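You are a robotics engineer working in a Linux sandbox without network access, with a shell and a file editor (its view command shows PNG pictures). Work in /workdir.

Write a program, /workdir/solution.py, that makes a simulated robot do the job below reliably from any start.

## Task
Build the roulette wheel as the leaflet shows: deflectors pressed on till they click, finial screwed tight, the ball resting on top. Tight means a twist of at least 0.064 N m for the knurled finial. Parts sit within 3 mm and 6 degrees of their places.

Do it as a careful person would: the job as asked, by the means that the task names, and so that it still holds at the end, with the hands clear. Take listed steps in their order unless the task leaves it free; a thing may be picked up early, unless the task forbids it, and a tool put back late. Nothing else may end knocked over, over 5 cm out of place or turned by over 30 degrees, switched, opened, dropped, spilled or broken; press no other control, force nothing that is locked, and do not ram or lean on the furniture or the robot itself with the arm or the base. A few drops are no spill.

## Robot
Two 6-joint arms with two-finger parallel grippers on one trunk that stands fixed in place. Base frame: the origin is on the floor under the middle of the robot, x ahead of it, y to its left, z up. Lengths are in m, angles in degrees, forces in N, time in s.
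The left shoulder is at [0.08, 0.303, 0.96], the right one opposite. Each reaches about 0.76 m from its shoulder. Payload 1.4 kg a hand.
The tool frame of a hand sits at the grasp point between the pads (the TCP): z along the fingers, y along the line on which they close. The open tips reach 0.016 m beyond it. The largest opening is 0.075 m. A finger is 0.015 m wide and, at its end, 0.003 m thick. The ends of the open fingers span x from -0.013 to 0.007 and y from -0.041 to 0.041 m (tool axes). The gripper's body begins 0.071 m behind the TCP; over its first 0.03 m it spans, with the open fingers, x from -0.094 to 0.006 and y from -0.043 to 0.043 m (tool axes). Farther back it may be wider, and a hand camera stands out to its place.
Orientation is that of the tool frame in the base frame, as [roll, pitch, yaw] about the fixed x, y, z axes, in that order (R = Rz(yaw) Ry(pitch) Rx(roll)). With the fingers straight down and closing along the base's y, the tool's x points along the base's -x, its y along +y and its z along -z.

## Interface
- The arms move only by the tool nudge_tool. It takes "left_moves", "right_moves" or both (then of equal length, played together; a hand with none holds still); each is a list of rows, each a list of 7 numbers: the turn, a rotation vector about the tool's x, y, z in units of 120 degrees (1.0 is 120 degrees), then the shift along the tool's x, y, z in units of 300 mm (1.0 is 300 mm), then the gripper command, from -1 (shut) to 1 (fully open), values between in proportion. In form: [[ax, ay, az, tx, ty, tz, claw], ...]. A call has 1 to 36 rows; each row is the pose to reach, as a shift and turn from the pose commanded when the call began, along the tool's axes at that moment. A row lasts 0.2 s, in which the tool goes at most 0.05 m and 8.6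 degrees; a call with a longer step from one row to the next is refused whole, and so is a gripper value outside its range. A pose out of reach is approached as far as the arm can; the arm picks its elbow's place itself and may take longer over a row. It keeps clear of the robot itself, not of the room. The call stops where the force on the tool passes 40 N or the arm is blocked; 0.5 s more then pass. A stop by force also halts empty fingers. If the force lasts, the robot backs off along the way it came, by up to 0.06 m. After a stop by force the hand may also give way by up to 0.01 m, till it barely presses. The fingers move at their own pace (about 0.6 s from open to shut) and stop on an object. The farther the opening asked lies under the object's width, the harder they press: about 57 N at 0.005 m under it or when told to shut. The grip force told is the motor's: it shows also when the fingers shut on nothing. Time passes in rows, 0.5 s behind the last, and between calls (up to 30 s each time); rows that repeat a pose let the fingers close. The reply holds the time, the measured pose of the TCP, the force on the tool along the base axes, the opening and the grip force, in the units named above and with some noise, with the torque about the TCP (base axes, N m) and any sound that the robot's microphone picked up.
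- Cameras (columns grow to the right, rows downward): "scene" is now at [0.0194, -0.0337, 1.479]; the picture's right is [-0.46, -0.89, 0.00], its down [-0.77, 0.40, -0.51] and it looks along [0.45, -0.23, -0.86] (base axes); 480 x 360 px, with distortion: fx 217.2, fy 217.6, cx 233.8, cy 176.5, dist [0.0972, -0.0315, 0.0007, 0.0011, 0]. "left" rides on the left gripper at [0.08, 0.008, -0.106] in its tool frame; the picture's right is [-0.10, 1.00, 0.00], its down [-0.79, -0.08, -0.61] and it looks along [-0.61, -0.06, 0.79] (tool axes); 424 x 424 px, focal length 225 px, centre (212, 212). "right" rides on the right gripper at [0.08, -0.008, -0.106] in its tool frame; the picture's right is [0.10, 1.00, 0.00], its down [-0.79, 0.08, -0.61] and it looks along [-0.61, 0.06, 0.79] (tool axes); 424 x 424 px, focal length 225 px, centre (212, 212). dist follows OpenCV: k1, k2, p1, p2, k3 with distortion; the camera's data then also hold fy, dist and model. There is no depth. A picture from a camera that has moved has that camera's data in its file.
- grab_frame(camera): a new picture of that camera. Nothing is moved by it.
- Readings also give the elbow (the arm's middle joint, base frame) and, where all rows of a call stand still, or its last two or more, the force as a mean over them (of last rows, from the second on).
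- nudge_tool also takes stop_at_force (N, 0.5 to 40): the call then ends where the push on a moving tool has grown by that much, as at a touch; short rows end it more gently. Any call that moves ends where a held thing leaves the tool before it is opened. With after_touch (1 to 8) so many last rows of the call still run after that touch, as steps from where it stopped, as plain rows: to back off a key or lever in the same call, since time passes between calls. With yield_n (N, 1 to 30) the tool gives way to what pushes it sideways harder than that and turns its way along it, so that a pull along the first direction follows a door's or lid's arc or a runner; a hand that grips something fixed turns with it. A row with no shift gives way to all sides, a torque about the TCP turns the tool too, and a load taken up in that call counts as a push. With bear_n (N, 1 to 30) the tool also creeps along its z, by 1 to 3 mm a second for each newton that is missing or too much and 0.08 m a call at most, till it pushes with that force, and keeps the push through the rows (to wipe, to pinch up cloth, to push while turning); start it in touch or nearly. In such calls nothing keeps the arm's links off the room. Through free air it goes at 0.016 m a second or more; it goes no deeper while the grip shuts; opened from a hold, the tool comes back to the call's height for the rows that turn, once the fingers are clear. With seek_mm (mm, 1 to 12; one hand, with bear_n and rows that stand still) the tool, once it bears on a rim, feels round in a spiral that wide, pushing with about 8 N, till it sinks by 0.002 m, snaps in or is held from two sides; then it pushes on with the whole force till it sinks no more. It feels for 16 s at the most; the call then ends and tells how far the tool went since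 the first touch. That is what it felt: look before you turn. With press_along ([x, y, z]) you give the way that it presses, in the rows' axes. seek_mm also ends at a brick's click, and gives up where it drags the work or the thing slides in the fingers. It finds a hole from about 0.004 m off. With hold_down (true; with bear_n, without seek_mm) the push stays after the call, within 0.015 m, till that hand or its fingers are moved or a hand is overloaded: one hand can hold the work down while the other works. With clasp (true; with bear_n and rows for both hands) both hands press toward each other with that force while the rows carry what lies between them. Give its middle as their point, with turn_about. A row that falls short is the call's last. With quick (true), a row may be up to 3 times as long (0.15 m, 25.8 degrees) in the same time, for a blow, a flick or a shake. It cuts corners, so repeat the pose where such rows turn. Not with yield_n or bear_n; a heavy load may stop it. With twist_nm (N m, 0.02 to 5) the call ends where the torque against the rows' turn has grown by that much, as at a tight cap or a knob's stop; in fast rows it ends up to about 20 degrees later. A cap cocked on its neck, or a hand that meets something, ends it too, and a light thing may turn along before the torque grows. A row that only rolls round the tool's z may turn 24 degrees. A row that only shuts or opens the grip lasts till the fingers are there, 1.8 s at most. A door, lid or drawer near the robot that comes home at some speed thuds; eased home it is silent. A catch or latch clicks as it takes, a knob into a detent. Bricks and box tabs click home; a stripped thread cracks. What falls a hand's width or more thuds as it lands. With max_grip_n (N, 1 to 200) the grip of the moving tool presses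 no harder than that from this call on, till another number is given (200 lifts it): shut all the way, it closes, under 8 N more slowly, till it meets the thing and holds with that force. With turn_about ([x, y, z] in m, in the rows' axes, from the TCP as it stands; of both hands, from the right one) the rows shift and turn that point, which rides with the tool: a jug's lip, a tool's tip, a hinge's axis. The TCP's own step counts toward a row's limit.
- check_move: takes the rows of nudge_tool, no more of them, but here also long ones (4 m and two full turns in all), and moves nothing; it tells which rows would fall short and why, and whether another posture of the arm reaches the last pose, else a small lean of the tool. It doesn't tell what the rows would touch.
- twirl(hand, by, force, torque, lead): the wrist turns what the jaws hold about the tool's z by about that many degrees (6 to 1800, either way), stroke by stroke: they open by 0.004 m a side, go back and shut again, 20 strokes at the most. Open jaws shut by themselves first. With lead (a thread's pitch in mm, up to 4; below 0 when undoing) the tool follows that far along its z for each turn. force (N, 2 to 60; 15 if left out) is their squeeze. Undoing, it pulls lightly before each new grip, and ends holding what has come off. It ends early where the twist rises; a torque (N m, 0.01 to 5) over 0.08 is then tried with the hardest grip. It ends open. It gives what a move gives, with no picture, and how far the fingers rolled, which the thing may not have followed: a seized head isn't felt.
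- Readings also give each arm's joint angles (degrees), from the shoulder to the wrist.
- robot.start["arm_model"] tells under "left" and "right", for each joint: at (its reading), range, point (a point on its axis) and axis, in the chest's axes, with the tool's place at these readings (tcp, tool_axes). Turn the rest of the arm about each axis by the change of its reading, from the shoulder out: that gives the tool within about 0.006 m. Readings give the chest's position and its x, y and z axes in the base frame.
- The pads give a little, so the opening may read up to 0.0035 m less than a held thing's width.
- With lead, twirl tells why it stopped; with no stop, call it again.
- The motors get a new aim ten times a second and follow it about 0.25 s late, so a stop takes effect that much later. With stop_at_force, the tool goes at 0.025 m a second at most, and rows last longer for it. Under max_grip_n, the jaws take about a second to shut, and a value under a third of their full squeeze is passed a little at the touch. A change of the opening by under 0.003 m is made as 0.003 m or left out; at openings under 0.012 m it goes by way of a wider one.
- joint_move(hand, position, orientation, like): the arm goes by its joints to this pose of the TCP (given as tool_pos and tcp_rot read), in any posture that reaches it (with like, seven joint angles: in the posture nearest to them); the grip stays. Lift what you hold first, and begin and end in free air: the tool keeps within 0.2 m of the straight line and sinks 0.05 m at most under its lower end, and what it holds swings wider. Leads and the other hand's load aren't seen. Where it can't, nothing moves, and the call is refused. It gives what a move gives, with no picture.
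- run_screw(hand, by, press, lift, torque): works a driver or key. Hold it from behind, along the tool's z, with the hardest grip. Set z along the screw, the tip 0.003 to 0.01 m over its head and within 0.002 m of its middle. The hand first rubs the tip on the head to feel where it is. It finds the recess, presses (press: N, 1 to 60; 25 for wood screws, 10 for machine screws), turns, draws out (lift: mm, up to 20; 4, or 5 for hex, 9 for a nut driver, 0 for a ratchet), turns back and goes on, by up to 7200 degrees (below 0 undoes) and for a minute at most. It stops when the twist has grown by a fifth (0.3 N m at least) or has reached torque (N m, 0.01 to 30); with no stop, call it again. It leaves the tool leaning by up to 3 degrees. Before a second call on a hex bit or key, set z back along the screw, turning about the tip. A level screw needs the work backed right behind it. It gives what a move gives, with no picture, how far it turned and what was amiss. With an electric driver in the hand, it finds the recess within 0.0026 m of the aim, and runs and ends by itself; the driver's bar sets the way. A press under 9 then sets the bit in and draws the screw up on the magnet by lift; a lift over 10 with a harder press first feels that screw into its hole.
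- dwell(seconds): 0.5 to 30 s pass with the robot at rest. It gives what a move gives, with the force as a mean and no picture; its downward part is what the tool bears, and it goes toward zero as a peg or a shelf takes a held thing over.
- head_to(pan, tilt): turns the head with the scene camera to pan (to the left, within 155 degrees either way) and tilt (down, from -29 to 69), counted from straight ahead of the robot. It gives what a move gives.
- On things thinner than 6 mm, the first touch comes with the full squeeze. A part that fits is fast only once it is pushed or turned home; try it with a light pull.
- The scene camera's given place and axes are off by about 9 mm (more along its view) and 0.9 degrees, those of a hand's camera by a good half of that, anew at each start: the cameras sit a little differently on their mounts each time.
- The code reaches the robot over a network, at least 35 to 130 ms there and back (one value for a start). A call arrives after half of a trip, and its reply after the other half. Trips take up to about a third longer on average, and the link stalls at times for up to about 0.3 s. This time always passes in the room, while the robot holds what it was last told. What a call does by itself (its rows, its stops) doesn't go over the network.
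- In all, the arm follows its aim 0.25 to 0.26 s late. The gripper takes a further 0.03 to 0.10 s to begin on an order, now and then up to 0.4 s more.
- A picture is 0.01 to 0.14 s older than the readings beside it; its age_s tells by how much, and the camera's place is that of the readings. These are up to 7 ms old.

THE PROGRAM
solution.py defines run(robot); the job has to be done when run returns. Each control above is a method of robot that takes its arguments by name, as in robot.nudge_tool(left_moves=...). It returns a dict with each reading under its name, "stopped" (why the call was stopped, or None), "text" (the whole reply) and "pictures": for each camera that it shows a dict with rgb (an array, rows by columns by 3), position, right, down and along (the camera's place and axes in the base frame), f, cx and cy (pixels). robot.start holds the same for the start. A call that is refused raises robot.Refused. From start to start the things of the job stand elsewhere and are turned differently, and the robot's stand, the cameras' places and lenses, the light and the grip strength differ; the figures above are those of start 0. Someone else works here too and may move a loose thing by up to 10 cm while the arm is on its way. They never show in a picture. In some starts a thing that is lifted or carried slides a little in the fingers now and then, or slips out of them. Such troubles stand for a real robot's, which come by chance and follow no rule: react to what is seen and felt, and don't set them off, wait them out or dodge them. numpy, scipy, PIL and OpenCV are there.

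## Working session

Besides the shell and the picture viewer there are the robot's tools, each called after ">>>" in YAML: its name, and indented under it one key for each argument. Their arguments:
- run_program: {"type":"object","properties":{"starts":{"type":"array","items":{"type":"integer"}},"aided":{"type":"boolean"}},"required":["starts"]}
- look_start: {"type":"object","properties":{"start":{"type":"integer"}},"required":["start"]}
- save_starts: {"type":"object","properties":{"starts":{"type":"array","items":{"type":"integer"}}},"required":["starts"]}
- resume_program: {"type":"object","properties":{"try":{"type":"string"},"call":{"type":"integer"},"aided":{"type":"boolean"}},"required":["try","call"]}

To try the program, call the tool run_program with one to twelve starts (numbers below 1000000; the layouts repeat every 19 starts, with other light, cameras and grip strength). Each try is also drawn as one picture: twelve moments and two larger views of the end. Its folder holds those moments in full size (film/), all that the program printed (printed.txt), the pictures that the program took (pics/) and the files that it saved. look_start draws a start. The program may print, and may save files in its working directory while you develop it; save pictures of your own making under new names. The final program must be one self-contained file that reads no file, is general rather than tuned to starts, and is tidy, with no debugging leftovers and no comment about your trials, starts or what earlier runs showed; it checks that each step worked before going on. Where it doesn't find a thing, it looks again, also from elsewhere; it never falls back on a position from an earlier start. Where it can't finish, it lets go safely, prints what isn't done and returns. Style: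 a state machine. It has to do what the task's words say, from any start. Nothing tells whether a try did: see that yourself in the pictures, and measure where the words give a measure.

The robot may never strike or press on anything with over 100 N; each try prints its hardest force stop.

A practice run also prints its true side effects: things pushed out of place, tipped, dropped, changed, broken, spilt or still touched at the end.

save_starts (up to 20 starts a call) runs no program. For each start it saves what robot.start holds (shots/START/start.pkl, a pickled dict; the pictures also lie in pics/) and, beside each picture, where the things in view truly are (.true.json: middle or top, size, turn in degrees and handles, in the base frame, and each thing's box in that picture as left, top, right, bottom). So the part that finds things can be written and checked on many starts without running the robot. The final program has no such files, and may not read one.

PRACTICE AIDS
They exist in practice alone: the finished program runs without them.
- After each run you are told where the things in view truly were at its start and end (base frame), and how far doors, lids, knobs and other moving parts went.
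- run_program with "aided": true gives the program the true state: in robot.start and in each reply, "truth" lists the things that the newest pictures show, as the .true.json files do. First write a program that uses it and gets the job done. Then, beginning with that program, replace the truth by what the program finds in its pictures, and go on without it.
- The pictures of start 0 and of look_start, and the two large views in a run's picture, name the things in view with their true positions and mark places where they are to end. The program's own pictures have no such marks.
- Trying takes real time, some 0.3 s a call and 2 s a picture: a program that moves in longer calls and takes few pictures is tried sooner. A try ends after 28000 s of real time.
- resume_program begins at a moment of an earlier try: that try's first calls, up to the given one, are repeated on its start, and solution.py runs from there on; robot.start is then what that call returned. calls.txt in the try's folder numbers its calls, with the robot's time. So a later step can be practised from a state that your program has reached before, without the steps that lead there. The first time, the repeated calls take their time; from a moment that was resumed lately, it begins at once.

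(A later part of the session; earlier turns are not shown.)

>>> run_program:
  starts: [3,8,9,10,13,15,17]
  aided: true

```text
start 3: the program ran to its end; ended at 1053 s after 651 calls; force stops 1, the hardest at 61 N; side effects: none; picture: runs/032_start3/film.png
truly, at the start (base frame, m): roulette bowl middle [0.367, -0.317, 0.797], turned -92.0 degrees; white spacer middle [0.429, -0.496, 0.741], turned -48.0 degrees; numbered wheel middle [0.429, -0.66, 0.752], turned -112.0 degrees; wooden cone middle [0.346, -0.102, 0.755], turned -86.0 degrees; brass turret middle [0.571, -0.101, 0.747], turned -62.0 degrees; cross handle middle [0.421, -0.065, 0.74], turned -60.0 degrees; red collar middle [0.575, -0.143, 0.738], turned 55.0 degrees; roulette ball middle [0.258, -0.502, 0.753], turned -112.0 degrees; knurled finial middle [0.258, -0.124, 0.747], turned 122.0 degrees; diamond deflector middle [0.368, -0.144, 0.74], turned -157.0 degrees; diamond deflector middle [0.44, 0.014, 0.74], turned -98.0 degrees; diamond deflector middle [0.384, 0.105, 0.74], turned 0.0 degrees; diamond deflector middle [0.541, -0.01, 0.74], turned 96.0 degrees; ball stand middle [0.258, -0.502, 0.741], turned -112.0 degrees; roulette leaflet middle [0.696, -0.4, 0.868], turned -93.0 degrees; brown chip carrier middle [0.506, 0.72, 0.87], turned -60.0 degrees
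truly, at the end (base frame, m): roulette bowl middle [0.367, -0.317, 0.797], turned -92.0 degrees; numbered wheel middle [0.367, -0.317, 0.782], turned -93.0 degrees; wooden cone middle [0.368, -0.317, 0.789], turned -117.0 degrees; brass turret middle [0.368, -0.317, 0.816], turned 156.0 degrees; cross handle middle [0.368, -0.317, 0.834], turned -91.0 degrees; red collar middle [0.367, -0.317, 0.843], turned -76.0 degrees; knurled finial middle [0.367, -0.317, 0.86], turned 70.0 degrees; diamond deflector middle [0.471, -0.32, 0.79], turned -92.0 degrees; diamond deflector middle [0.371, -0.213, 0.79], turned -93.0 degrees; diamond deflector middle [0.364, -0.421, 0.79], turned -91.0 degrees; diamond deflector middle [0.264, -0.314, 0.79], turned -91.0 degrees; ball stand middle [0.259, -0.501, 0.741], turned -112.0 degrees
left []

start 8: the program ran to its end; ended at 1376 s after 933 calls; force stops 0; side effects: rw deflector2 is still touched; picture: runs/032_start8/film.png
truly, at the start (base frame, m): roulette bowl middle [0.425, -0.33, 0.797], turned -90.0 degrees; white spacer middle [0.314, -0.624, 0.741], turned 161.0 degrees; ball bearing middle [0.322, -0.503, 0.74], turned 180.0 degrees; numbered wheel middle [0.526, -0.684, 0.752], turned -3.0 degrees; wooden cone middle [0.364, -0.064, 0.749], turned -120.0 degrees; brass turret middle [0.505, 0.145, 0.754], turned -130.0 degrees; cross handle middle [0.482, 0.142, 0.74], turned -163.0 degrees; red collar middle [0.551, -0.038, 0.738], turned 138.0 degrees; roulette ball middle [0.374, -0.513, 0.753], turned -61.0 degrees; knurled finial middle [0.464, -0.119, 0.747], turned -117.0 degrees; diamond deflector middle [0.548, -0.084, 0.74], turned -164.0 degrees; diamond deflector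 middle [0.507, 0.007, 0.74], turned -85.0 degrees; ball stand middle [0.374, -0.513, 0.741], turned -61.0 degrees; roulette leaflet middle [0.738, -0.345, 0.868], turned -86.0 degrees
truly, at the end (base frame, m): roulette bowl middle [0.424, -0.33, 0.797], turned -90.0 degrees; white spacer middle [0.314, -0.624, 0.741], turned 161.0 degrees; ball bearing middle [0.322, -0.503, 0.74], turned 180.0 degrees; numbered wheel middle [0.526, -0.684, 0.752], turned -3.0 degrees; wooden cone middle [0.364, -0.064, 0.749], turned -120.0 degrees; brass turret middle [0.505, 0.145, 0.754], turned -130.0 degrees; cross handle middle [0.482, 0.142, 0.74], turned -163.0 degrees; roulette ball middle [0.374, -0.513, 0.753], turned -60.0 degrees; knurled finial middle [0.464, -0.119, 0.747], turned -117.0 degrees; diamond deflector middle [0.424, -0.434, 0.79], turned 91.0 degrees; diamond deflector middle [0.32, -0.33, 0.79], turned -90.0 degrees; diamond deflector middle [0.155, -0.385, 1.049], turned -40.0 degrees; diamond deflector middle [0.424, -0.226, 0.79], turned -90.0 degrees; ball stand middle [0.374, -0.513, 0.741], turned -60.0 degrees
left ['deflector', 'spacer', 'bearing', 'wheel', 'cone', 'turret', 'cross', 'collar', 'finial', 'ball']

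start 9: the program ran to its end; ended at 487 s after 311 calls; force stops 0; side effects: none; picture: runs/032_start9/film.png
truly, at the start (base frame, m): roulette bowl middle [0.446, -0.32, 0.797], turned -87.0 degrees; white spacer middle [0.433, -0.596, 0.741], turned 105.0 degrees; ball bearing middle [0.305, -0.555, 0.74], turned 125.0 degrees; numbered wheel middle [0.601, -0.649, 0.752], turned 105.0 degrees; wooden cone middle [0.438, -0.068, 0.756], turned 70.0 degrees; brass turret middle [0.601, -0.092, 0.747], turned 179.0 degrees; cross handle middle [0.502, -0.121, 0.74], turned -92.0 degrees; red collar middle [0.509, -0.027, 0.738], turned -147.0 degrees; roulette ball middle [0.386, -0.509, 0.753], turned -88.0 degrees; knurled finial middle [0.316, -0.062, 0.747], turned 155.0 degrees; diamond deflector middle [0.607, -0.033, 0.74], turned -48.0 degrees; diamond deflector middle [0.406, -0.123, 0.74], turned -66.0 degrees; diamond deflector middle [0.423, 0.034, 0.74], turned -105.0 degrees; ball stand middle [0.386, -0.509, 0.741], turned -88.0 degrees
truly, at the end (base frame, m): roulette bowl middle [0.446, -0.32, 0.797], turned -87.0 degrees; white spacer middle [0.433, -0.596, 0.741], turned 105.0 degrees; ball bearing middle [0.305, -0.555, 0.74], turned 125.0 degrees; numbered wheel middle [0.601, -0.649, 0.752], turned 105.0 degrees; wooden cone middle [0.438, -0.068, 0.756], turned 70.0 degrees; brass turret middle [0.601, -0.092, 0.747], turned 179.0 degrees; cross handle middle [0.502, -0.121, 0.74], turned -92.0 degrees; red collar middle [0.509, -0.027, 0.738], turned -147.0 degrees; knurled finial middle [0.316, -0.062, 0.747], turned 155.0 degrees; diamond deflector middle [0.451, -0.424, 0.79], turned 94.0 degrees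; ball stand middle [0.386, -0.509, 0.741], turned -88.0 degrees
left ['deflector', 'deflector', 'spacer', 'bearing', 'wheel', 'cone', 'turret', 'cross', 'collar', 'finial', 'ball']

start 10: the program ran to its end; ended at 661 s after 348 calls; force stops 0; side effects: none; picture: runs/032_start10/film.png
truly, at the start (base frame, m): roulette bowl middle [0.513, -0.334, 0.797], turned -88.0 degrees; white spacer middle [0.351, -0.579, 0.741], turned -137.0 degrees; ball bearing middle [0.435, -0.591, 0.74], turned -79.0 degrees; numbered wheel middle [0.567, -0.615, 0.752], turned -84.0 degrees; wooden cone middle [0.367, -0.099, 0.749], turned 11.0 degrees; brass turret middle [0.449, 0.03, 0.753], turned 158.0 degrees; cross handle middle [0.616, -0.077, 0.74], turned 10.0 degrees; red collar middle [0.512, -0.059, 0.738], turned 36.0 degrees; roulette ball middle [0.369, -0.528, 0.753], turned -92.0 degrees; knurled finial middle [0.585, -0.003, 0.747], turned 161.0 degrees; diamond deflector middle [0.522, -0.121, 0.74], turned -21.0 degrees; diamond deflector middle [0.467, 0.142, 0.74], turned -23.0 degrees; diamond deflector middle [0.448, 0.049, 0.74], turned -21.0 degrees; ball stand middle [0.369, -0.528, 0.741], turned -92.0 degrees; price card middle [0.628, 0.675, 0.96], turned -62.0 degrees
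truly, at the end (base frame, m): roulette bowl middle [0.513, -0.334, 0.797], turned -88.0 degrees; white spacer middle [0.351, -0.579, 0.741], turned -137.0 degrees; ball bearing middle [0.435, -0.591, 0.74], turned -79.0 degrees; numbered wheel middle [0.567, -0.615, 0.752], turned -84.0 degrees; wooden cone middle [0.367, -0.099, 0.749], turned 11.0 degrees; brass turret middle [0.449, 0.03, 0.753], turned 158.0 degrees; cross handle middle [0.616, -0.077, 0.74], turned 10.0 degrees; roulette ball middle [0.369, -0.528, 0.753], turned -92.0 degrees; knurled finial middle [0.585, -0.003, 0.747], turned 161.0 degrees; diamond deflector middle [0.409, -0.337, 0.79], turned -89.0 degrees; ball stand middle [0.369, -0.528, 0.741], turned -92.0 degrees
left ['deflector', 'deflector', 'deflector', 'spacer', 'bearing', 'wheel', 'cone', 'turret', 'cross', 'collar', 'finial', 'ball']

start 13: the program ran to its end; ended at 401 s after 212 calls; force stops 0; side effects: none; picture: runs/032_start13/film.png
truly, at the start (base frame, m): roulette bowl middle [0.554, -0.002, 0.797], turned -45.0 degrees; white spacer middle [0.663, -0.283, 0.741], turned 37.0 degrees; ball bearing middle [0.678, -0.218, 0.74], turned 46.0 degrees; numbered wheel middle [0.772, -0.138, 0.752], turned -45.0 degrees; wooden cone middle [0.339, 0.088, 0.749], turned -36.0 degrees; brass turret middle [0.283, 0.238, 0.747], turned -116.0 degrees; cross handle middle [0.452, 0.195, 0.74], turned 24.0 degrees; red collar middle [0.418, 0.337, 0.738], turned 91.0 degrees; knurled finial middle [0.516, 0.244, 0.747], turned -133.0 degrees; diamond deflector middle [0.478, 0.359, 0.74], turned 92.0 degrees; diamond deflector middle [0.351, 0.257, 0.74], turned 126.0 degrees; diamond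 deflector middle [0.393, 0.275, 0.74], turned 142.0 degrees; diamond deflector middle [0.308, 0.29, 0.74], turned 68.0 degrees; card case middle [0.247, 0.817, 0.77], turned -25.0 degrees
truly, at the end (base frame, m): roulette bowl middle [0.554, -0.002, 0.797], turned -45.0 degrees; white spacer middle [0.663, -0.283, 0.741], turned 37.0 degrees; ball bearing middle [0.678, -0.218, 0.74], turned 46.0 degrees; numbered wheel middle [0.772, -0.138, 0.752], turned -45.0 degrees; wooden cone middle [0.339, 0.088, 0.749], turned -36.0 degrees; brass turret middle [0.283, 0.238, 0.747], turned -116.0 degrees; cross handle middle [0.452, 0.195, 0.74], turned 24.0 degrees; red collar middle [0.418, 0.337, 0.738], turned 91.0 degrees; knurled finial middle [0.516, 0.244, 0.747], turned -133.0 degrees; diamond deflector middle [0.351, 0.257, 0.74], turned 126.0 degrees; diamond deflector middle [0.48, -0.075, 0.79], turned -45.0 degrees
left ['deflector', 'spacer', 'bearing', 'wheel', 'cone', 'turret', 'cross', 'collar', 'finial', 'ball']

start 15: the program ran to its end; ended at 238 s after 119 calls; force stops 11, the hardest at 58 N; side effects: none; picture: runs/032_start15/film.png
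truly, at the start (base frame, m): roulette bowl middle [0.375, -0.38, 0.797], turned -90.0 degrees; white spacer middle [0.338, -0.559, 0.741], turned -76.0 degrees; ball bearing middle [0.298, -0.679, 0.74], turned -31.0 degrees; numbered wheel middle [0.444, -0.718, 0.752], turned -169.0 degrees; wooden cone middle [0.325, -0.126, 0.749], turned -59.0 degrees; brass turret middle [0.523, -0.015, 0.747], turned 5.0 degrees; cross handle middle [0.514, -0.181, 0.74], turned -100.0 degrees; red collar middle [0.407, 0.037, 0.738], turned 24.0 degrees; roulette ball middle [0.295, -0.596, 0.753], turned -97.0 degrees; knurled finial middle [0.551, -0.179, 0.748], turned -53.0 degrees; diamond deflector middle [0.575, -0.087, 0.74], turned 179.0 degrees; diamond deflector middle [0.44, -0.081, 0.74], turned 49.0 degrees; diamond deflector middle [0.352, 0.048, 0.74], turned -29.0 degrees; ball stand middle [0.295, -0.596, 0.741], turned -97.0 degrees; brown chip carrier middle [0.506, 0.67, 0.87], turned -60.0 degrees; roulette leaflet middle [0.673, -0.481, 0.868], turned -85.0 degrees
truly, at the end (base frame, m): roulette bowl middle [0.375, -0.38, 0.797], turned -90.0 degrees; white spacer middle [0.338, -0.559, 0.741], turned -76.0 degrees; ball bearing middle [0.298, -0.679, 0.74], turned -31.0 degrees; numbered wheel middle [0.444, -0.718, 0.752], turned -169.0 degrees; wooden cone middle [0.325, -0.126, 0.749], turned -59.0 degrees; brass turret middle [0.523, -0.015, 0.747], turned 5.0 degrees; cross handle middle [0.514, -0.181, 0.74], turned -100.0 degrees; red collar middle [0.407, 0.037, 0.738], turned 24.0 degrees; knurled finial middle [0.551, -0.179, 0.748], turned -53.0 degrees; diamond deflector middle [0.575, -0.087, 0.74], turned 179.0 degrees; diamond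 deflector middle [0.352, 0.048, 0.74], turned -29.0 degrees; diamond deflector middle [0.599, -0.192, 0.74], turned 121.0 degrees; roulette leaflet middle [0.673, -0.481, 0.868], turned -85.0 degrees
left ['deflector', 'deflector', 'deflector', 'spacer', 'bearing', 'wheel', 'cone', 'turret', 'cross', 'collar', 'finial', 'ball']

start 17: the program ran to its end; ended at 1201 s after 523 calls; force stops 0; side effects: none; picture: runs/032_start17/film.png
truly, at the start (base frame, m): roulette bowl middle [0.475, -0.33, 0.797], turned -90.0 degrees; ball bearing middle [0.348, -0.518, 0.74], turned -33.0 degrees; numbered wheel middle [0.588, -0.67, 0.752], turned -43.0 degrees; wooden cone middle [0.581, -0.073, 0.758], turned -162.0 degrees; brass turret middle [0.38, -0.074, 0.747], turned -2.0 degrees; cross handle middle [0.554, -0.106, 0.741], turned -104.0 degrees; red collar middle [0.554, 0.029, 0.738], turned 55.0 degrees; roulette ball middle [0.421, -0.549, 0.753], turned -83.0 degrees; knurled finial middle [0.408, 0.003, 0.747], turned -118.0 degrees; diamond deflector middle [0.481, 0.035, 0.74], turned 83.0 degrees; diamond deflector middle [0.656, -0.066, 0.74], turned 4.0 degrees; diamond deflector middle [0.542, 0.112, 0.74], turned -130.0 degrees; diamond deflector middle [0.475, -0.056, 0.74], turned -163.0 degrees; ball stand middle [0.421, -0.549, 0.741], turned -83.0 degrees; price card middle [0.628, 0.675, 0.96], turned -62.0 degrees
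truly, at the end (base frame, m): roulette bowl middle [0.475, -0.33, 0.797], turned -90.0 degrees; ball bearing middle [0.348, -0.518, 0.74], turned -33.0 degrees; numbered wheel middle [0.588, -0.67, 0.752], turned -43.0 degrees; wooden cone middle [0.602, -0.072, 0.757], turned -168.0 degrees; brass turret middle [0.415, -0.074, 0.747], turned -5.0 degrees; cross handle middle [0.554, -0.106, 0.741], turned -104.0 degrees; red collar middle [0.554, 0.029, 0.738], turned 55.0 degrees; roulette ball middle [0.421, -0.549, 0.753], turned -83.0 degrees; knurled finial middle [0.409, 0.069, 0.747], turned -119.0 degrees; diamond deflector middle [0.475, -0.434, 0.79], turned -89.0 degrees; diamond deflector middle [0.371, -0.33, 0.79], turned -89.0 degrees; diamond deflector middle [0.542, 0.112, 0.74], turned -130.0 degrees; diamond deflector middle [0.475, -0.226, 0.79], turned -92.0 degrees; ball stand middle [0.421, -0.549, 0.741], turned -83.0 degrees
left ['deflector', 'spacer', 'bearing', 'wheel', 'cone', 'turret', 'cross', 'collar', 'finial', 'ball']
```

```bash
cd /workdir && ls && wc -l src/* && ls runs | tail -20 && cat dev/g.sh && cat mk.sh
```

```text
__pycache__
dev
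layouts.txt
mk.sh
pics
runs
shots
solution.py
src
start0
  195 src/a_math.py
    4 src/a_trace.py
  154 src/b_shapes.py
  193 src/c_models.py
  314 src/d_vision.py
  220 src/e_arm.py
  275 src/f_bench.py
  230 src/h_handling.py
  151 src/k_fitting.py
  142 src/z_machine.py
 1878 total
029_start27
029_start28
030_start29
030_start30
030_start31
030_start32
030_start33
030_start34
030_start35
030_start36
030_start37
031_start16
031_start4
032_start10
032_start13
032_start15
032_start17
032_start3
032_start8
032_start9
#!/bin/bash
d=$(ls -d /workdir/runs/* | tail -1); [ -n "$2" ] && d=$(ls -d /workdir/runs/*start$2 | tail -1)
grep -E "$1" $d/log.txt | cut -c1-${W:-170}
#!/bin/bash
# usage: mk.sh [dev files...]   builds solution.py
cd /workdir
cat src/[a-z]_*.py > solution.py
for f in "$@"; do cat dev/$f.py >> solution.py; done
python3 -m py_compile solution.py && wc -l solution.py
```

```bash
cd /workdir && cat src/a_math.py src/a_trace.py src/b_shapes.py src/c_models.py
```

```text
"""Builds the roulette wheel of the leaflet.

Lengths are in metres and angles in radians.  A pose is a 4 x 4 matrix; "true" poses are those in
the table's frame, as the cameras measure them, "read" poses those that the motors report.
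"""
import math
from dataclasses import dataclass
from enum import Enum

import cv2
import numpy as np
from scipy.spatial import ConvexHull
from scipy.spatial.transform import Rotation

MM = 1e-3
DEG = math.pi / 180
TABLE = 0.735
UP = np.array([0.0, 0.0, 1.0])


# ------------------------------------------------------------------------------------ geometry

def norm(v):
    return np.linalg.norm(v, axis=-1)


def unit(v):
    return v / (norm(v)[..., None] + 1e-12)


def dot(a, b):
    return (a * b).sum(-1)


def wrap(angle, period=2 * math.pi):
    return (angle + period / 2) % period - period / 2


def heading(v):
    return np.arctan2(v[..., 1], v[..., 0])


def level(angle):
    """The horizontal unit vector with this heading."""
    return np.stack([np.cos(angle), np.sin(angle), np.zeros_like(angle, float)], -1)


def rot(vector):
    vector = np.array(vector, float)
    return Rotation.from_rotvec(vector.reshape(-1, 3)).as_matrix().reshape(*vector.shape, 3)


def rotvec(R):
    return Rotation.from_matrix(R.reshape(-1, 3, 3).copy()).as_rotvec().reshape(R.shape[:-1])


def pose(p=(0, 0, 0), R=np.eye(3)):
    p = np.asarray(p, float)
    T = np.zeros(np.broadcast_shapes(p.shape[:-1], R.shape[:-2]) + (4, 4))
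    T[..., :3, :3], T[..., :3, 3], T[..., 3, 3] = R, p, 1
    return T


def pos(T):
    return T[..., :3, 3]


def axes(T):
    return T[..., :3, :3]


def inv(T):
    R = np.swapaxes(axes(T), -1, -2)
    return pose(-(R @ T[..., :3, 3:])[..., 0], R)


def apply(T, points):
    return points @ np.swapaxes(axes(T), -1, -2) + T[..., None, :3, 3]


def moved(T, step):
    """T shifted by step[:3] and turned about its own origin by step[3:], in the outer axes."""
    step = np.asarray(step, float)
    return pose(pos(T) + step[..., :3], rot(step[..., 3:]) @ axes(T))


def gap(A, B):
    """The step that takes pose B to pose A."""
    return np.concatenate([pos(A) - pos(B), rotvec(axes(A) @ np.swapaxes(axes(B), -1, -2))], -1)


def raised(T, height):
    return pose(pos(T) + np.multiply.outer(height, UP), axes(T))


def upright(p, yaw=0.0):
    return pose(p, rot(np.multiply.outer(yaw, UP)))


def tilt_of(T):
    return math.acos(np.clip(T[2, 2], -1, 1))


def hand_axes(yaw, pitch):
    """Fingers down, then tipped by pitch towards the heading yaw; the camera is on the other side."""
    yaw, pitch = np.broadcast_arrays(np.asarray(yaw, float), np.asarray(pitch, float))
    y = level(yaw + math.pi / 2)
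    z = np.sin(pitch)[..., None] * level(yaw) - np.cos(pitch)[..., None] * UP
    return np.stack([np.cross(y, z), y, z], -1)


def grid(*ranges):
    return np.stack(np.meshgrid(*ranges, indexing='ij'), -1).reshape(-1, len(ranges))


def steps(reach, step):
    count = round(reach / step)
    return np.arange(-count, count + 1) * step


def spread(shift, turn):
    return np.repeat([shift, turn], 3).astype(float)


# ---------------------------------------------------------------------------------- kinematics

class Chain:
    """One arm's six joints: swing, shoulder, elbow, wrist pitch, wrist yaw and roll."""
    SHOULDER, UPPER, FORE, ELBOW_BEND, WRIST = 0.02, 0.264, 0.2523, 13.77 * DEG, 0.0741
    TOOL = np.array([0.044, 0.0, 0.1663])
    LOW = np.array([-140, -88, 17, -88, -88, -118]) * DEG
    HIGH = np.array([140, 118, 175, 88, 88, 118]) * DEG
    MASSES = np.array([1.4, 1.0, 0.8, 0.9])

    def __init__(self, base):
        self.base = np.asarray(base, float)

    def frames(self, q):
        """The tool's pose, a point on each joint's axis, and the axes."""
        out, side = level(q[..., 0]), level(q[..., 0] + math.pi / 2)

        def along(angle):
            return np.sin(angle)[..., None] * out + np.cos(angle)[..., None] * UP

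        shoulder = self.base + self.SHOULDER * out
        elbow = shoulder + self.UPPER * along(q[..., 1])
        wrist = elbow + self.FORE * along(q[..., 1] + q[..., 2] - self.ELBOW_BEND)
        link = along(q[..., 1:4].sum(-1))
        centre = wrist + self.WRIST * link
        hinge = np.cross(link, side)
        z = np.cos(q[..., 4:5]) * link + np.sin(q[..., 4:5]) * side
        x = -np.cos(q[..., 5:]) * hinge - np.sin(q[..., 5:]) * np.cross(z, hinge)
        R = np.stack([x, np.cross(z, x), z], -1)
        points = np.stack([self.base + 0 * out, shoulder, elbow, wrist, centre, centre], -2)
        joints = np.stack([UP + 0 * out, side, side, side, hinge, z], -2)
        return pose(centre + R @ self.TOOL, R), points, joints

    def forward(self, q):
        return self.frames(q)[0]

    def jacobian(self, q):
        T, points, joints = self.frames(q)
        return np.hstack([np.cross(joints, pos(T) - points), joints]).T

    def weight_torques(self, q):
        T, points, joints = self.frames(q)
        p = np.moveaxis(points, -2, 0)
        centres = [(p[1] + p[2]) / 2, (p[2] + p[3]) / 2, p[4], (2 * p[4] + pos(T)) / 3]
        torques = np.zeros(q.shape)
        for centre, mass, last in zip(centres, self.MASSES, (2, 3, 4, 6)):
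            torques[..., :last] -= 9.81 * mass * dot(np.cross(centre[..., None, :] - points, UP), joints)[..., :last]
        return torques

    def inverse(self, T):
        """Joint angles with the elbow up; out of reach, the elbow's angle leaves its range."""
        x, z = T[..., :3, 0], T[..., :3, 2]
        centre = pos(T) - axes(T) @ self.TOOL - self.base
        swing = heading(centre)
        out, side = level(swing), level(swing + math.pi / 2)
        lean = np.arctan2(dot(z, out), z[..., 2]) % (2 * math.pi)
        r = dot(centre, out) - self.SHOULDER - self.WRIST * np.sin(lean)
        h = centre[..., 2] - self.WRIST * np.cos(lean)
        cosine = (r * r + h * h - self.UPPER ** 2 - self.FORE ** 2) / (2 * self.UPPER * self.FORE)
        bend = np.arccos(np.clip(cosine, -1, 1))
        shoulder = np.arctan2(r, h) - np.arctan2(self.FORE * np.sin(bend),
                                                 self.UPPER + self.FORE * np.cos(bend))
        elbow = bend + self.ELBOW_BEND - np.maximum(cosine - 1, 0)
        hinge = unit(np.cross(z, side))
        roll = np.arctan2(-dot(x, np.cross(z, hinge)), -dot(x, hinge))
        yaw = np.arcsin(np.clip(dot(z, side), -1, 1))
        return np.stack([swing, shoulder, elbow, lean - shoulder - elbow, yaw, roll], -1)

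    def slack(self, q):
        """How far the joints are from the ends of their ranges."""
        return np.minimum(q - self.LOW, self.HIGH - q).min(-1)


def trace(*items):
    print(*[f'{x:.2f}' if isinstance(x, float) else x for x in items])


# -------------------------------------------------------------------------------------- shapes
# A solid tells its signed distance from points, and the edges that it shows to an eye, as rows of
# point, tangent and side: 1 or -1 where it is known which side of the edge is brighter, else 0.

NO_EDGES = np.zeros((0, 7))


def line_edge(a, b, spacing, side=0):
    count = max(1, round(norm(b - a) / spacing))
    points = a + np.outer((np.arange(count) + 0.5) / count, b - a)
    return np.column_stack([points, np.tile(unit(b - a), (count, 1)), np.full(count, side)])


def ring_edge(radius, height, spacing, side=0):
    count = int(np.clip(2 * math.pi * radius / spacing, 10, 100))
    angle = np.arange(count) * 2 * math.pi / count
    return np.column_stack([radius * level(angle) + height * UP, level(angle + math.pi / 2),
                            np.full(count, side)])


def carry_edges(T, edges):
    return np.column_stack([apply(T, edges[:, :3]), edges[:, 3:6] @ axes(T).T, edges[:, 6]])


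class Lathe:
    """A solid of revolution, from its outline: radius and height in mm, anticlockwise.

    A third number marks a corner that shows as an edge, and gives its side (1: brighter inside).
    """
    CELL, MARGIN = 0.1 * MM, 30

    def __init__(self, *outline, sides=True):
        self.sides = sides
        self.corners = np.array([c[:2] for c in outline], float) * MM
        self.creases = [(c[0] * MM, c[1] * MM, c[2]) for c in outline if len(c) > 2]
        cells = np.round(self.corners / self.CELL).astype(np.int32) + self.MARGIN
        cells[self.corners[:, 0] == 0, 0] = 0
        solid = np.zeros(cells.max(0)[::-1] + self.MARGIN, np.uint8)
        cv2.fillPoly(solid, [cells], 1)
        self.map = self.CELL * (cv2.distanceTransform(1 - solid, cv2.DIST_L2, 5)
                                - cv2.distanceTransform(solid, cv2.DIST_L2, 5))
        self.points = np.vstack([ring_edge(r, z, 4 * MM)[:, :3] for r, z in self.corners])

    def distance(self, p):
        column = np.hypot(p[..., 0], p[..., 1]) / self.CELL + self.MARGIN
        row = p[..., 2] / self.CELL + self.MARGIN
        i, j = np.clip(row, 0, len(self.map) - 1), np.minimum(column, self.map.shape[1] - 1)
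        near = self.map[(i + 0.5).astype(int), (j + 0.5).astype(int)]
        beyond = np.hypot(row - i, column - j) * self.CELL
        return np.where(beyond > 0, np.hypot(near, beyond), near)

    def edges(self, eye, spacing):
        found = [NO_EDGES] + [ring_edge(r, z, spacing, side) for r, z, side in self.creases]
        for (r0, z0), (r1, z1) in zip(self.corners, np.roll(self.corners, -1, 0)):
            if self.sides and z1 - z0 > 2 * MM:
                cosine = (r0 + (r1 - r0) / (z1 - z0) * (eye[2] - z0)) / max(norm(eye[:2]), 1e-6)
                for sign in (1, -1) if abs(cosine) < 1 else ():
                    out = level(heading(eye) + sign * math.acos(cosine))
                    found.append(line_edge(r0 * out + z0 * UP, r1 * out + z1 * UP, spacing))
        return np.vstack(found)


class Block:
    """The convex hull of some corners, given in mm."""

    def __init__(self, corners, spacing=4 * MM):
        hull = ConvexHull(np.array(corners, float) * MM)
        self.corners = hull.points
        self.planes = np.unique(hull.equations.round(6), axis=0)
        self.creases = [hull.points[np.delete(hull.simplices[face], k)]
                        for face, others in enumerate(hull.neighbors) for k, other in enumerate(others)
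                        if other > face and hull.equations[face, :3] @ hull.equations[other, :3] < 0.97]
        self.points = np.vstack([self.corners, self.edges(None, spacing)[:, :3]])

    def distance(self, p):
        return (p @ self.planes[:, :3].T + self.planes[:, 3]).max(-1)

    def edges(self, eye, spacing):
        return np.vstack([line_edge(a, b, spacing) for a, b in self.creases])


class Ball:
    def __init__(self, radius, side=0):
        self.radius, self.side = radius * MM, side
        self.points = self.radius * unit(np.array([p for p in np.ndindex(3, 3, 3) if p != (1, 1, 1)]) - 1.0)

    def distance(self, p):
        return norm(p) - self.radius

    def edges(self, eye, spacing):
        height = self.radius ** 2 / max(norm(eye), 1.1 * self.radius)
        ring = ring_edge(math.sqrt(self.radius ** 2 - height ** 2), height, spacing, self.side)
        return carry_edges(pose(R=swing_onto(UP, eye)), ring)


class Wire:
    """Straight edges alone, for things whose volume does not matter."""

    def __init__(self, lines):
        self.lines = np.array(lines, float)
        self.points = self.lines.reshape(-1, 3)

    def distance(self, p):
        return np.ones(p.shape[:-1])

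    def edges(self, eye, spacing):
        return np.vstack([line_edge(a, b, spacing) for a, b in self.lines])


def swing_onto(a, b):
    """The least rotation that turns direction a into direction b."""
    axis = np.cross(a, b)
    return rot(unit(axis) * np.arctan2(norm(axis), dot(a, b))[..., None])


class Shape:
    """A union of solids, each given alone or with its pose."""

    def __init__(self, *solids):
        self.solids = [s if isinstance(s, tuple) else (s, np.eye(4)) for s in solids]
        self.points = np.vstack([apply(T, solid.points) for solid, T in self.solids])
        self.centre = (self.points.min(0) + self.points.max(0)) / 2
        self.reach = norm(self.points - self.centre).max()

    def distance(self, p):
        return np.min([solid.distance((p - pos(T)) @ axes(T)) for solid, T in self.solids], 0)

    def hides(self, points, eye):
        """Which of the points this shape hides from the eye."""
        ray = unit(eye - points)
        nearest = dot(self.centre - points, ray)
        half = np.sqrt(np.maximum(self.reach ** 2 - dot(self.centre - points, self.centre - points)
                                  + nearest ** 2, 0))
        enter, leave = np.maximum(nearest - half, 0), np.minimum(nearest + half, norm(eye - points))
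        hidden = leave > enter
        along = enter[hidden, None] + np.outer((leave - enter)[hidden], np.linspace(0.08, 1, 40) ** 1.7)
        inside = self.distance(points[hidden, None] + along[..., None] * ray[hidden, None]) < -0.3 * MM
        hidden[hidden] = inside.any(1)
        return hidden

    def edges(self, eye, spacing):
        edges = np.vstack([carry_edges(T, solid.edges((eye - pos(T)) @ axes(T), spacing))
                           for solid, T in self.solids])
        return edges[~self.hides(edges[:, :3], eye)]


def box(xs, ys, zs):
    return [(x, y, z) for x in xs for y in ys for z in zs]


def at_mm(x, y, z, turn=(0, 0, 0)):
    return pose(np.array([x, y, z]) * MM, rot(turn))


# ----------------------------------------------------------------- the kit, the leaflet, the hand

QUARTERS = np.arange(4) * math.pi / 2
PEG_RADIUS, PEG_TOP, SPINDLE_TOP = 104 * MM, 50.4 * MM, 124 * MM

DISH = Lathe((0, 0), (120, 0), (136, 15), (139, 40), (139, 60), (132, 65), (124.2, 62, 1),
             (122, 53), (87.5, 43.8, -1), (87.5, 8), (0, 8), sides=False)
SPINDLE = Lathe((0, 8), (5, 8), (5, 112), (3, 114), (3, 124), (0, 124), sides=False)
PEGS = [(Lathe((0, -1), (5.55, -1), (5.55, 0, 0), (0, 0)), pose(PEG_RADIUS * level(a) + PEG_TOP * UP))
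        for a in QUARTERS]
BOWL = Shape(DISH, SPINDLE, *PEGS)
BARE_BOWL, PEGS_ALONE = Shape(DISH), Shape(*PEGS)
LEAFLET = Shape(Block(box((-210, 210), (-96.5, 96.5), (0,)) + box((-210, 210), (56.5,), (265,)), 0.02))

SPACER = Shape(Lathe((5.1, 0), (11, 0, 0), (11.1, 11.8, 0), (5.1, 11.4, -1)))
BEARING = Shape(Lathe((5, 0), (15, 0), (15, 10, 0), (11.9, 10, 0), (7.4, 10, 0), (4.9, 9.4, 0)))
WHEEL = Shape(Lathe((5, 0), (85, 0, 0), (85, 10, 0), (48.5, 10, 0), (12.2, 10), (12.2, 34, 0), (5, 34, 0)))
CONE = Shape(Lathe((12.3, 0), (49, 0), (49, 2, 0), (18.3, 16, 0), (17.3, 28, 0), (12.3, 28, 0)))
TURRET = Shape(Lathe((5.2, 0), (18.2, 0, 0), (18.2, 2, 0), (11, 7.4, 0), (11, 21), (14.5, 23.5), (14.5, 25, 0),
                     (5.2, 25, 0)))
CROSS = Shape(
    Lathe((5.4, 0), (11.4, 0, 0), (11.4, 10, 0), (5.4, 10, 0)),
    *[(Lathe((0, 10), (2.3, 10), (2.3, 38), (0, 38)), pose(5.3 * MM * UP, swing_onto(UP, level(a))))
      for a in QUARTERS + math.pi / 4],
    *[(Ball(4.5), pose(41.3 * MM * level(a) + 5.3 * MM * UP)) for a in QUARTERS + math.pi / 4])
COLLAR = Shape(Lathe((5.3, 0), (10, 0, 0), (10.2, 6.9, 0), (5.3, 6.7, 0)))
FINIAL = Shape(Lathe((3, 0), (13.1, 0, 0), (13.1, 17.4, 0), (9.2, 24, 0), (5.5, 24, 0), (0, 18), (0, 14), (3, 14)))
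BALL = Shape((Ball(8.1, 1), at_mm(0, 0, 8)))
STAND = Shape(Lathe((0, 0), (16, 0), (16, 4, 0), (7.3, 4, 0), (7.3, 12, 0), (0, 9)))


def diamond(length, flank, width, height):
    return box((-length, length), (0,), (height,)) + box((-flank, flank), (-width, width), (height,))


DEFLECTOR = Shape(Block(diamond(12.7, 4.1, 6.2, 0) + diamond(12.7, 4.1, 6.2, 7) + diamond(9.3, 2.9, 4.4, 10.3)))

# The hand, in the tool's frame; a finger's y counts from its pad.
FULL_OPENING, TIP = 0.075, 0.016
FINGER = Block([(6.4, 0, 16), (6.4, 3, 16), (-7.2, 0, 16), (-7.2, 3, 16), (6, 7.5, -11), (6, 23, -48),
                (9.4, 22, -56), (6, 0, -56), (-62, 0, -48), (-62, 20, -52)])
FINGER_LINES = np.array([[(5.8, 3.2, 13.4), (5.8, 6.8, -6.8)], [(5.8, 8.7, -13.8), (5.85, 21.25, -44.0)],
                         [(6.6, 22.45, -49.1), (9.0, 21.3, -54.2)], [(3.0, -0.4, 14.25), (-4.5, -0.2, 14.4)],
                         [(-9.6, -0.05, 11.75), (-40.3, 1.5, -23.4)]]) * MM
PALM_LINE = np.array([(4.4, -19, -75), (4.6, 34, -75)]) * MM
PALM = Block(box((-94, 6), (-46, 46), (-58, -101)), 8 * MM)
MOTOR = Block(box((-74, -14), (-30, 30), (-101, -200)), 15 * MM)
CAMERA = Block(box((103.5,), (-10, 10), (-124, -136)) + box((92,), (-24, 24), (-110, -140))
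               + box((70,), (-28, 28), (-100, -140)), 8 * MM)
CAMERA_BAR = Block(box((-14, 80), (-12, 12), (-110, -122)), 10 * MM)


def sides(points, opening):
    """Points of one finger, for both fingers."""
    return [(points + [0, opening / 2, 0]) * [1, sign, 1] for sign in (1, -1)]


def hand_points(opening):
    return np.vstack(sides(FINGER.points, opening) + [b.points for b in (PALM, MOTOR, CAMERA, CAMERA_BAR)]
                     + [grid(np.arange(-80, 0, 14), np.arange(-35, 36, 14), [-68]) * MM])


@dataclass(eq=False)
class Thing:
    """A shape at a place: on the table, or relative to the arm or thing that carries it."""
    shape: Shape
    place: np.ndarray = None
    carrier: object = None
    name: str = 'bowl'

    @property
    def pose(self):
        return self.carrier.pose @ self.place if self.carrier else self.place

    @property
    def centre(self):
        return apply(self.pose, self.shape.centre[None])[0]

    def local(self, points):
        T = self.pose
        return (points - pos(T)) @ axes(T)

    def hides(self, points, eye):
        return self.shape.hides(self.local(points), self.local(eye))

    def hand_over(self, carrier):
        T = self.pose
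        self.carrier, self.place = carrier, inv(carrier.pose) @ T if carrier else T


def clearance(points, things, enough=0.03):
    """The least distance from the things for each set of points, told up to `enough`."""
    least = np.full(points.shape[:-1], float(enough))
    for thing in things:
        near = norm(points - thing.centre) < thing.shape.reach + enough
        if near.any():
            least[near] = np.minimum(least[near], thing.shape.distance(thing.local(points[near])))
    return least.min(-1)


def orange(image):
    """From 0 to 1: how much a colour is that of light wood or brass."""
    r, g, b = np.moveaxis(image, -1, 0)
    return np.clip(np.minimum((g - b) / 0.15, (r - g) / 0.12) / (r + 25), 0, 1) * np.clip(r / 70, 0, 1)


def red(image):
    r, g, b = np.moveaxis(image, -1, 0)
    return np.clip(np.minimum((r - 2 * g + np.minimum(g, b)) / 0.25, (r - b) / 0.15 - 1.3 * (r + 25)) / (r + 25), 0, 1)


def green(image):
    r, g, b = np.moveaxis(image, -1, 0)
    return np.clip((g - np.maximum(r, b)) / (g + 25) / 0.15 - 0.3, 0, 1)


def white(image):
    return np.log(image.min(-1) + 10) / 1.2


def jagged(image):
    """Bare metal has no colour of its own, but it shows corners and glints."""
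    light = cv2.GaussianBlur(np.log(image.mean(-1) + 30), (0, 0), 0.8)
    corners = np.sqrt(np.maximum(cv2.cornerMinEigenVal(light, 5), 0))
    glint = cv2.dilate(light, np.ones((9, 9))) - cv2.medianBlur(np.uint8(40 * light), 41) / 40
    return np.clip((corners - 2 * np.median(corners)) / 0.04, 0, 1) * np.clip(glint / 0.12 - 0.4, 0, 1)


@dataclass(eq=False)
class Kind:
    """A kind of part: how it looks, how it is held and where it goes.  Lengths are given in mm."""
    name: str
    shape: Shape
    paint: object          # its colour,
    ring: tuple            # and the radius and height of a circle on it that shows this colour
    least: float           # the score from which a fit counts
    width: float           # between the fingers
    lows: tuple            # how far above its base the fingertips may be
    seat: float            # the height of its base in the bowl
    gate: float = 124      # the top of what it goes over
    copies: int = 36       # in how many turns it looks alike
    yaws: tuple = (0,)     # the ways to grip it within one such turn, in degrees
    leans: tuple = ()      # how else than flat it may lie, in degrees
    floors: tuple = (0,)   # how high above the table it may rest

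    def __post_init__(self):
        self.ring, self.width, self.lows, self.seat, self.gate, self.floors = (
            np.multiply(length, MM) for length in (self.ring, self.width, self.lows, self.seat, self.gate, self.floors))
        self.period = 2 * math.pi / self.copies
        self.radius, self.height = norm(self.shape.points[:, :2]).max(), self.shape.points[:, 2].max()
        self.yaw, self.pitch, low = (grid(self.yaws, np.arange(-35, 63, 4), self.lows) * [DEG, DEG, 1]).T
        R, edge = hand_axes(self.yaw, self.pitch), 3 * MM * np.clip(self.pitch / (20 * DEG), -1, 1)
        rise = low + (6.8 * MM - abs(edge)) * abs(np.sin(self.pitch))
        self.pinch = low - self.lows[0]
        self.drop = max(0.0, 0.046 - self.seat - self.lows[0])    # any deeper, the spindle would meet the palm
        self.turns = upright((0, 0, 0), np.arange(self.copies) * self.period)
        self.grasps = self.turns[:, None] @ pose(np.outer(rise, UP) - edge[:, None] * R[..., 0] - TIP * R[..., 2], R)

    def rests(self, place, flat):
        """The poses in which it may lie at a place on the table: flat, or else leaning."""
        yaws = np.arange(0, self.period - DEG, 12 * DEG) if self.copies > 1 else [0]
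        leaning = np.multiply(self.leans, DEG), np.arange(12) * 30 * DEG
        lean, yaw, floor = grid(*(([0], yaws) if flat else leaning), self.floors).T
        R = rot(np.outer(yaw, UP)) @ rot(np.outer(lean, [0, 1, 0]))
        T = pose(place - R @ self.shape.centre, R)
        return raised(T, TABLE + floor - apply(T, self.shape.points)[..., 2].min(-1))


# The plainest come first: what is found is masked in the search for the rest.
KINDS = {kind.name: kind for kind in (
    Kind('wheel', WHEEL, red, (62, 10), 0.45, 24.4, (16, 27), 30, copies=1, yaws=tuple(range(0, 360, 10))),
    Kind('cone', CONE, orange, (30, 10), 0.75, 35, (18,), 40, gate=64, leans=(9,)),
    Kind('turret', TURRET, orange, (9, 13), 0.5, 28, (14,), 68, leans=(9, 24, 90)),
    Kind('finial', FINIAL, orange, (7, 12), 0.5, 26.2, (5,), 113, leans=(24, 90)),
    Kind('bearing', BEARING, red, (10, 10), 0.6, 30, (2.5,), 20),
    Kind('collar', COLLAR, red, (7.5, 7), 0.75, 20, (2,), 104),
    Kind('ball', BALL, white, (3, 16), 1.15, 16, (4.5,), 134.8, gate=134.8, floors=(10, 0)),
    Kind('spacer', SPACER, white, (8, 12), 0.9, 22, (2.5,), 8, leans=(90,)),
    Kind('cross', CROSS, jagged, (9, 10), 0.5, 22.8, (2.5,), 93, copies=4),
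    Kind('deflector', DEFLECTOR, jagged, (5, 7), 0.4, 12.4, (2,), 50.2, gate=56.2, copies=2, yaws=(0, 36, -36)))}


class Part(Thing):
    def __init__(self, kind):
        super().__init__(kind.shape)
        self.kind, self.name = kind, kind.name
        self.grasp = self.gripped = None

    @property
    def askew(self):
        return tilt_of(self.pose) > 4 * DEG and self.name != 'ball'
```

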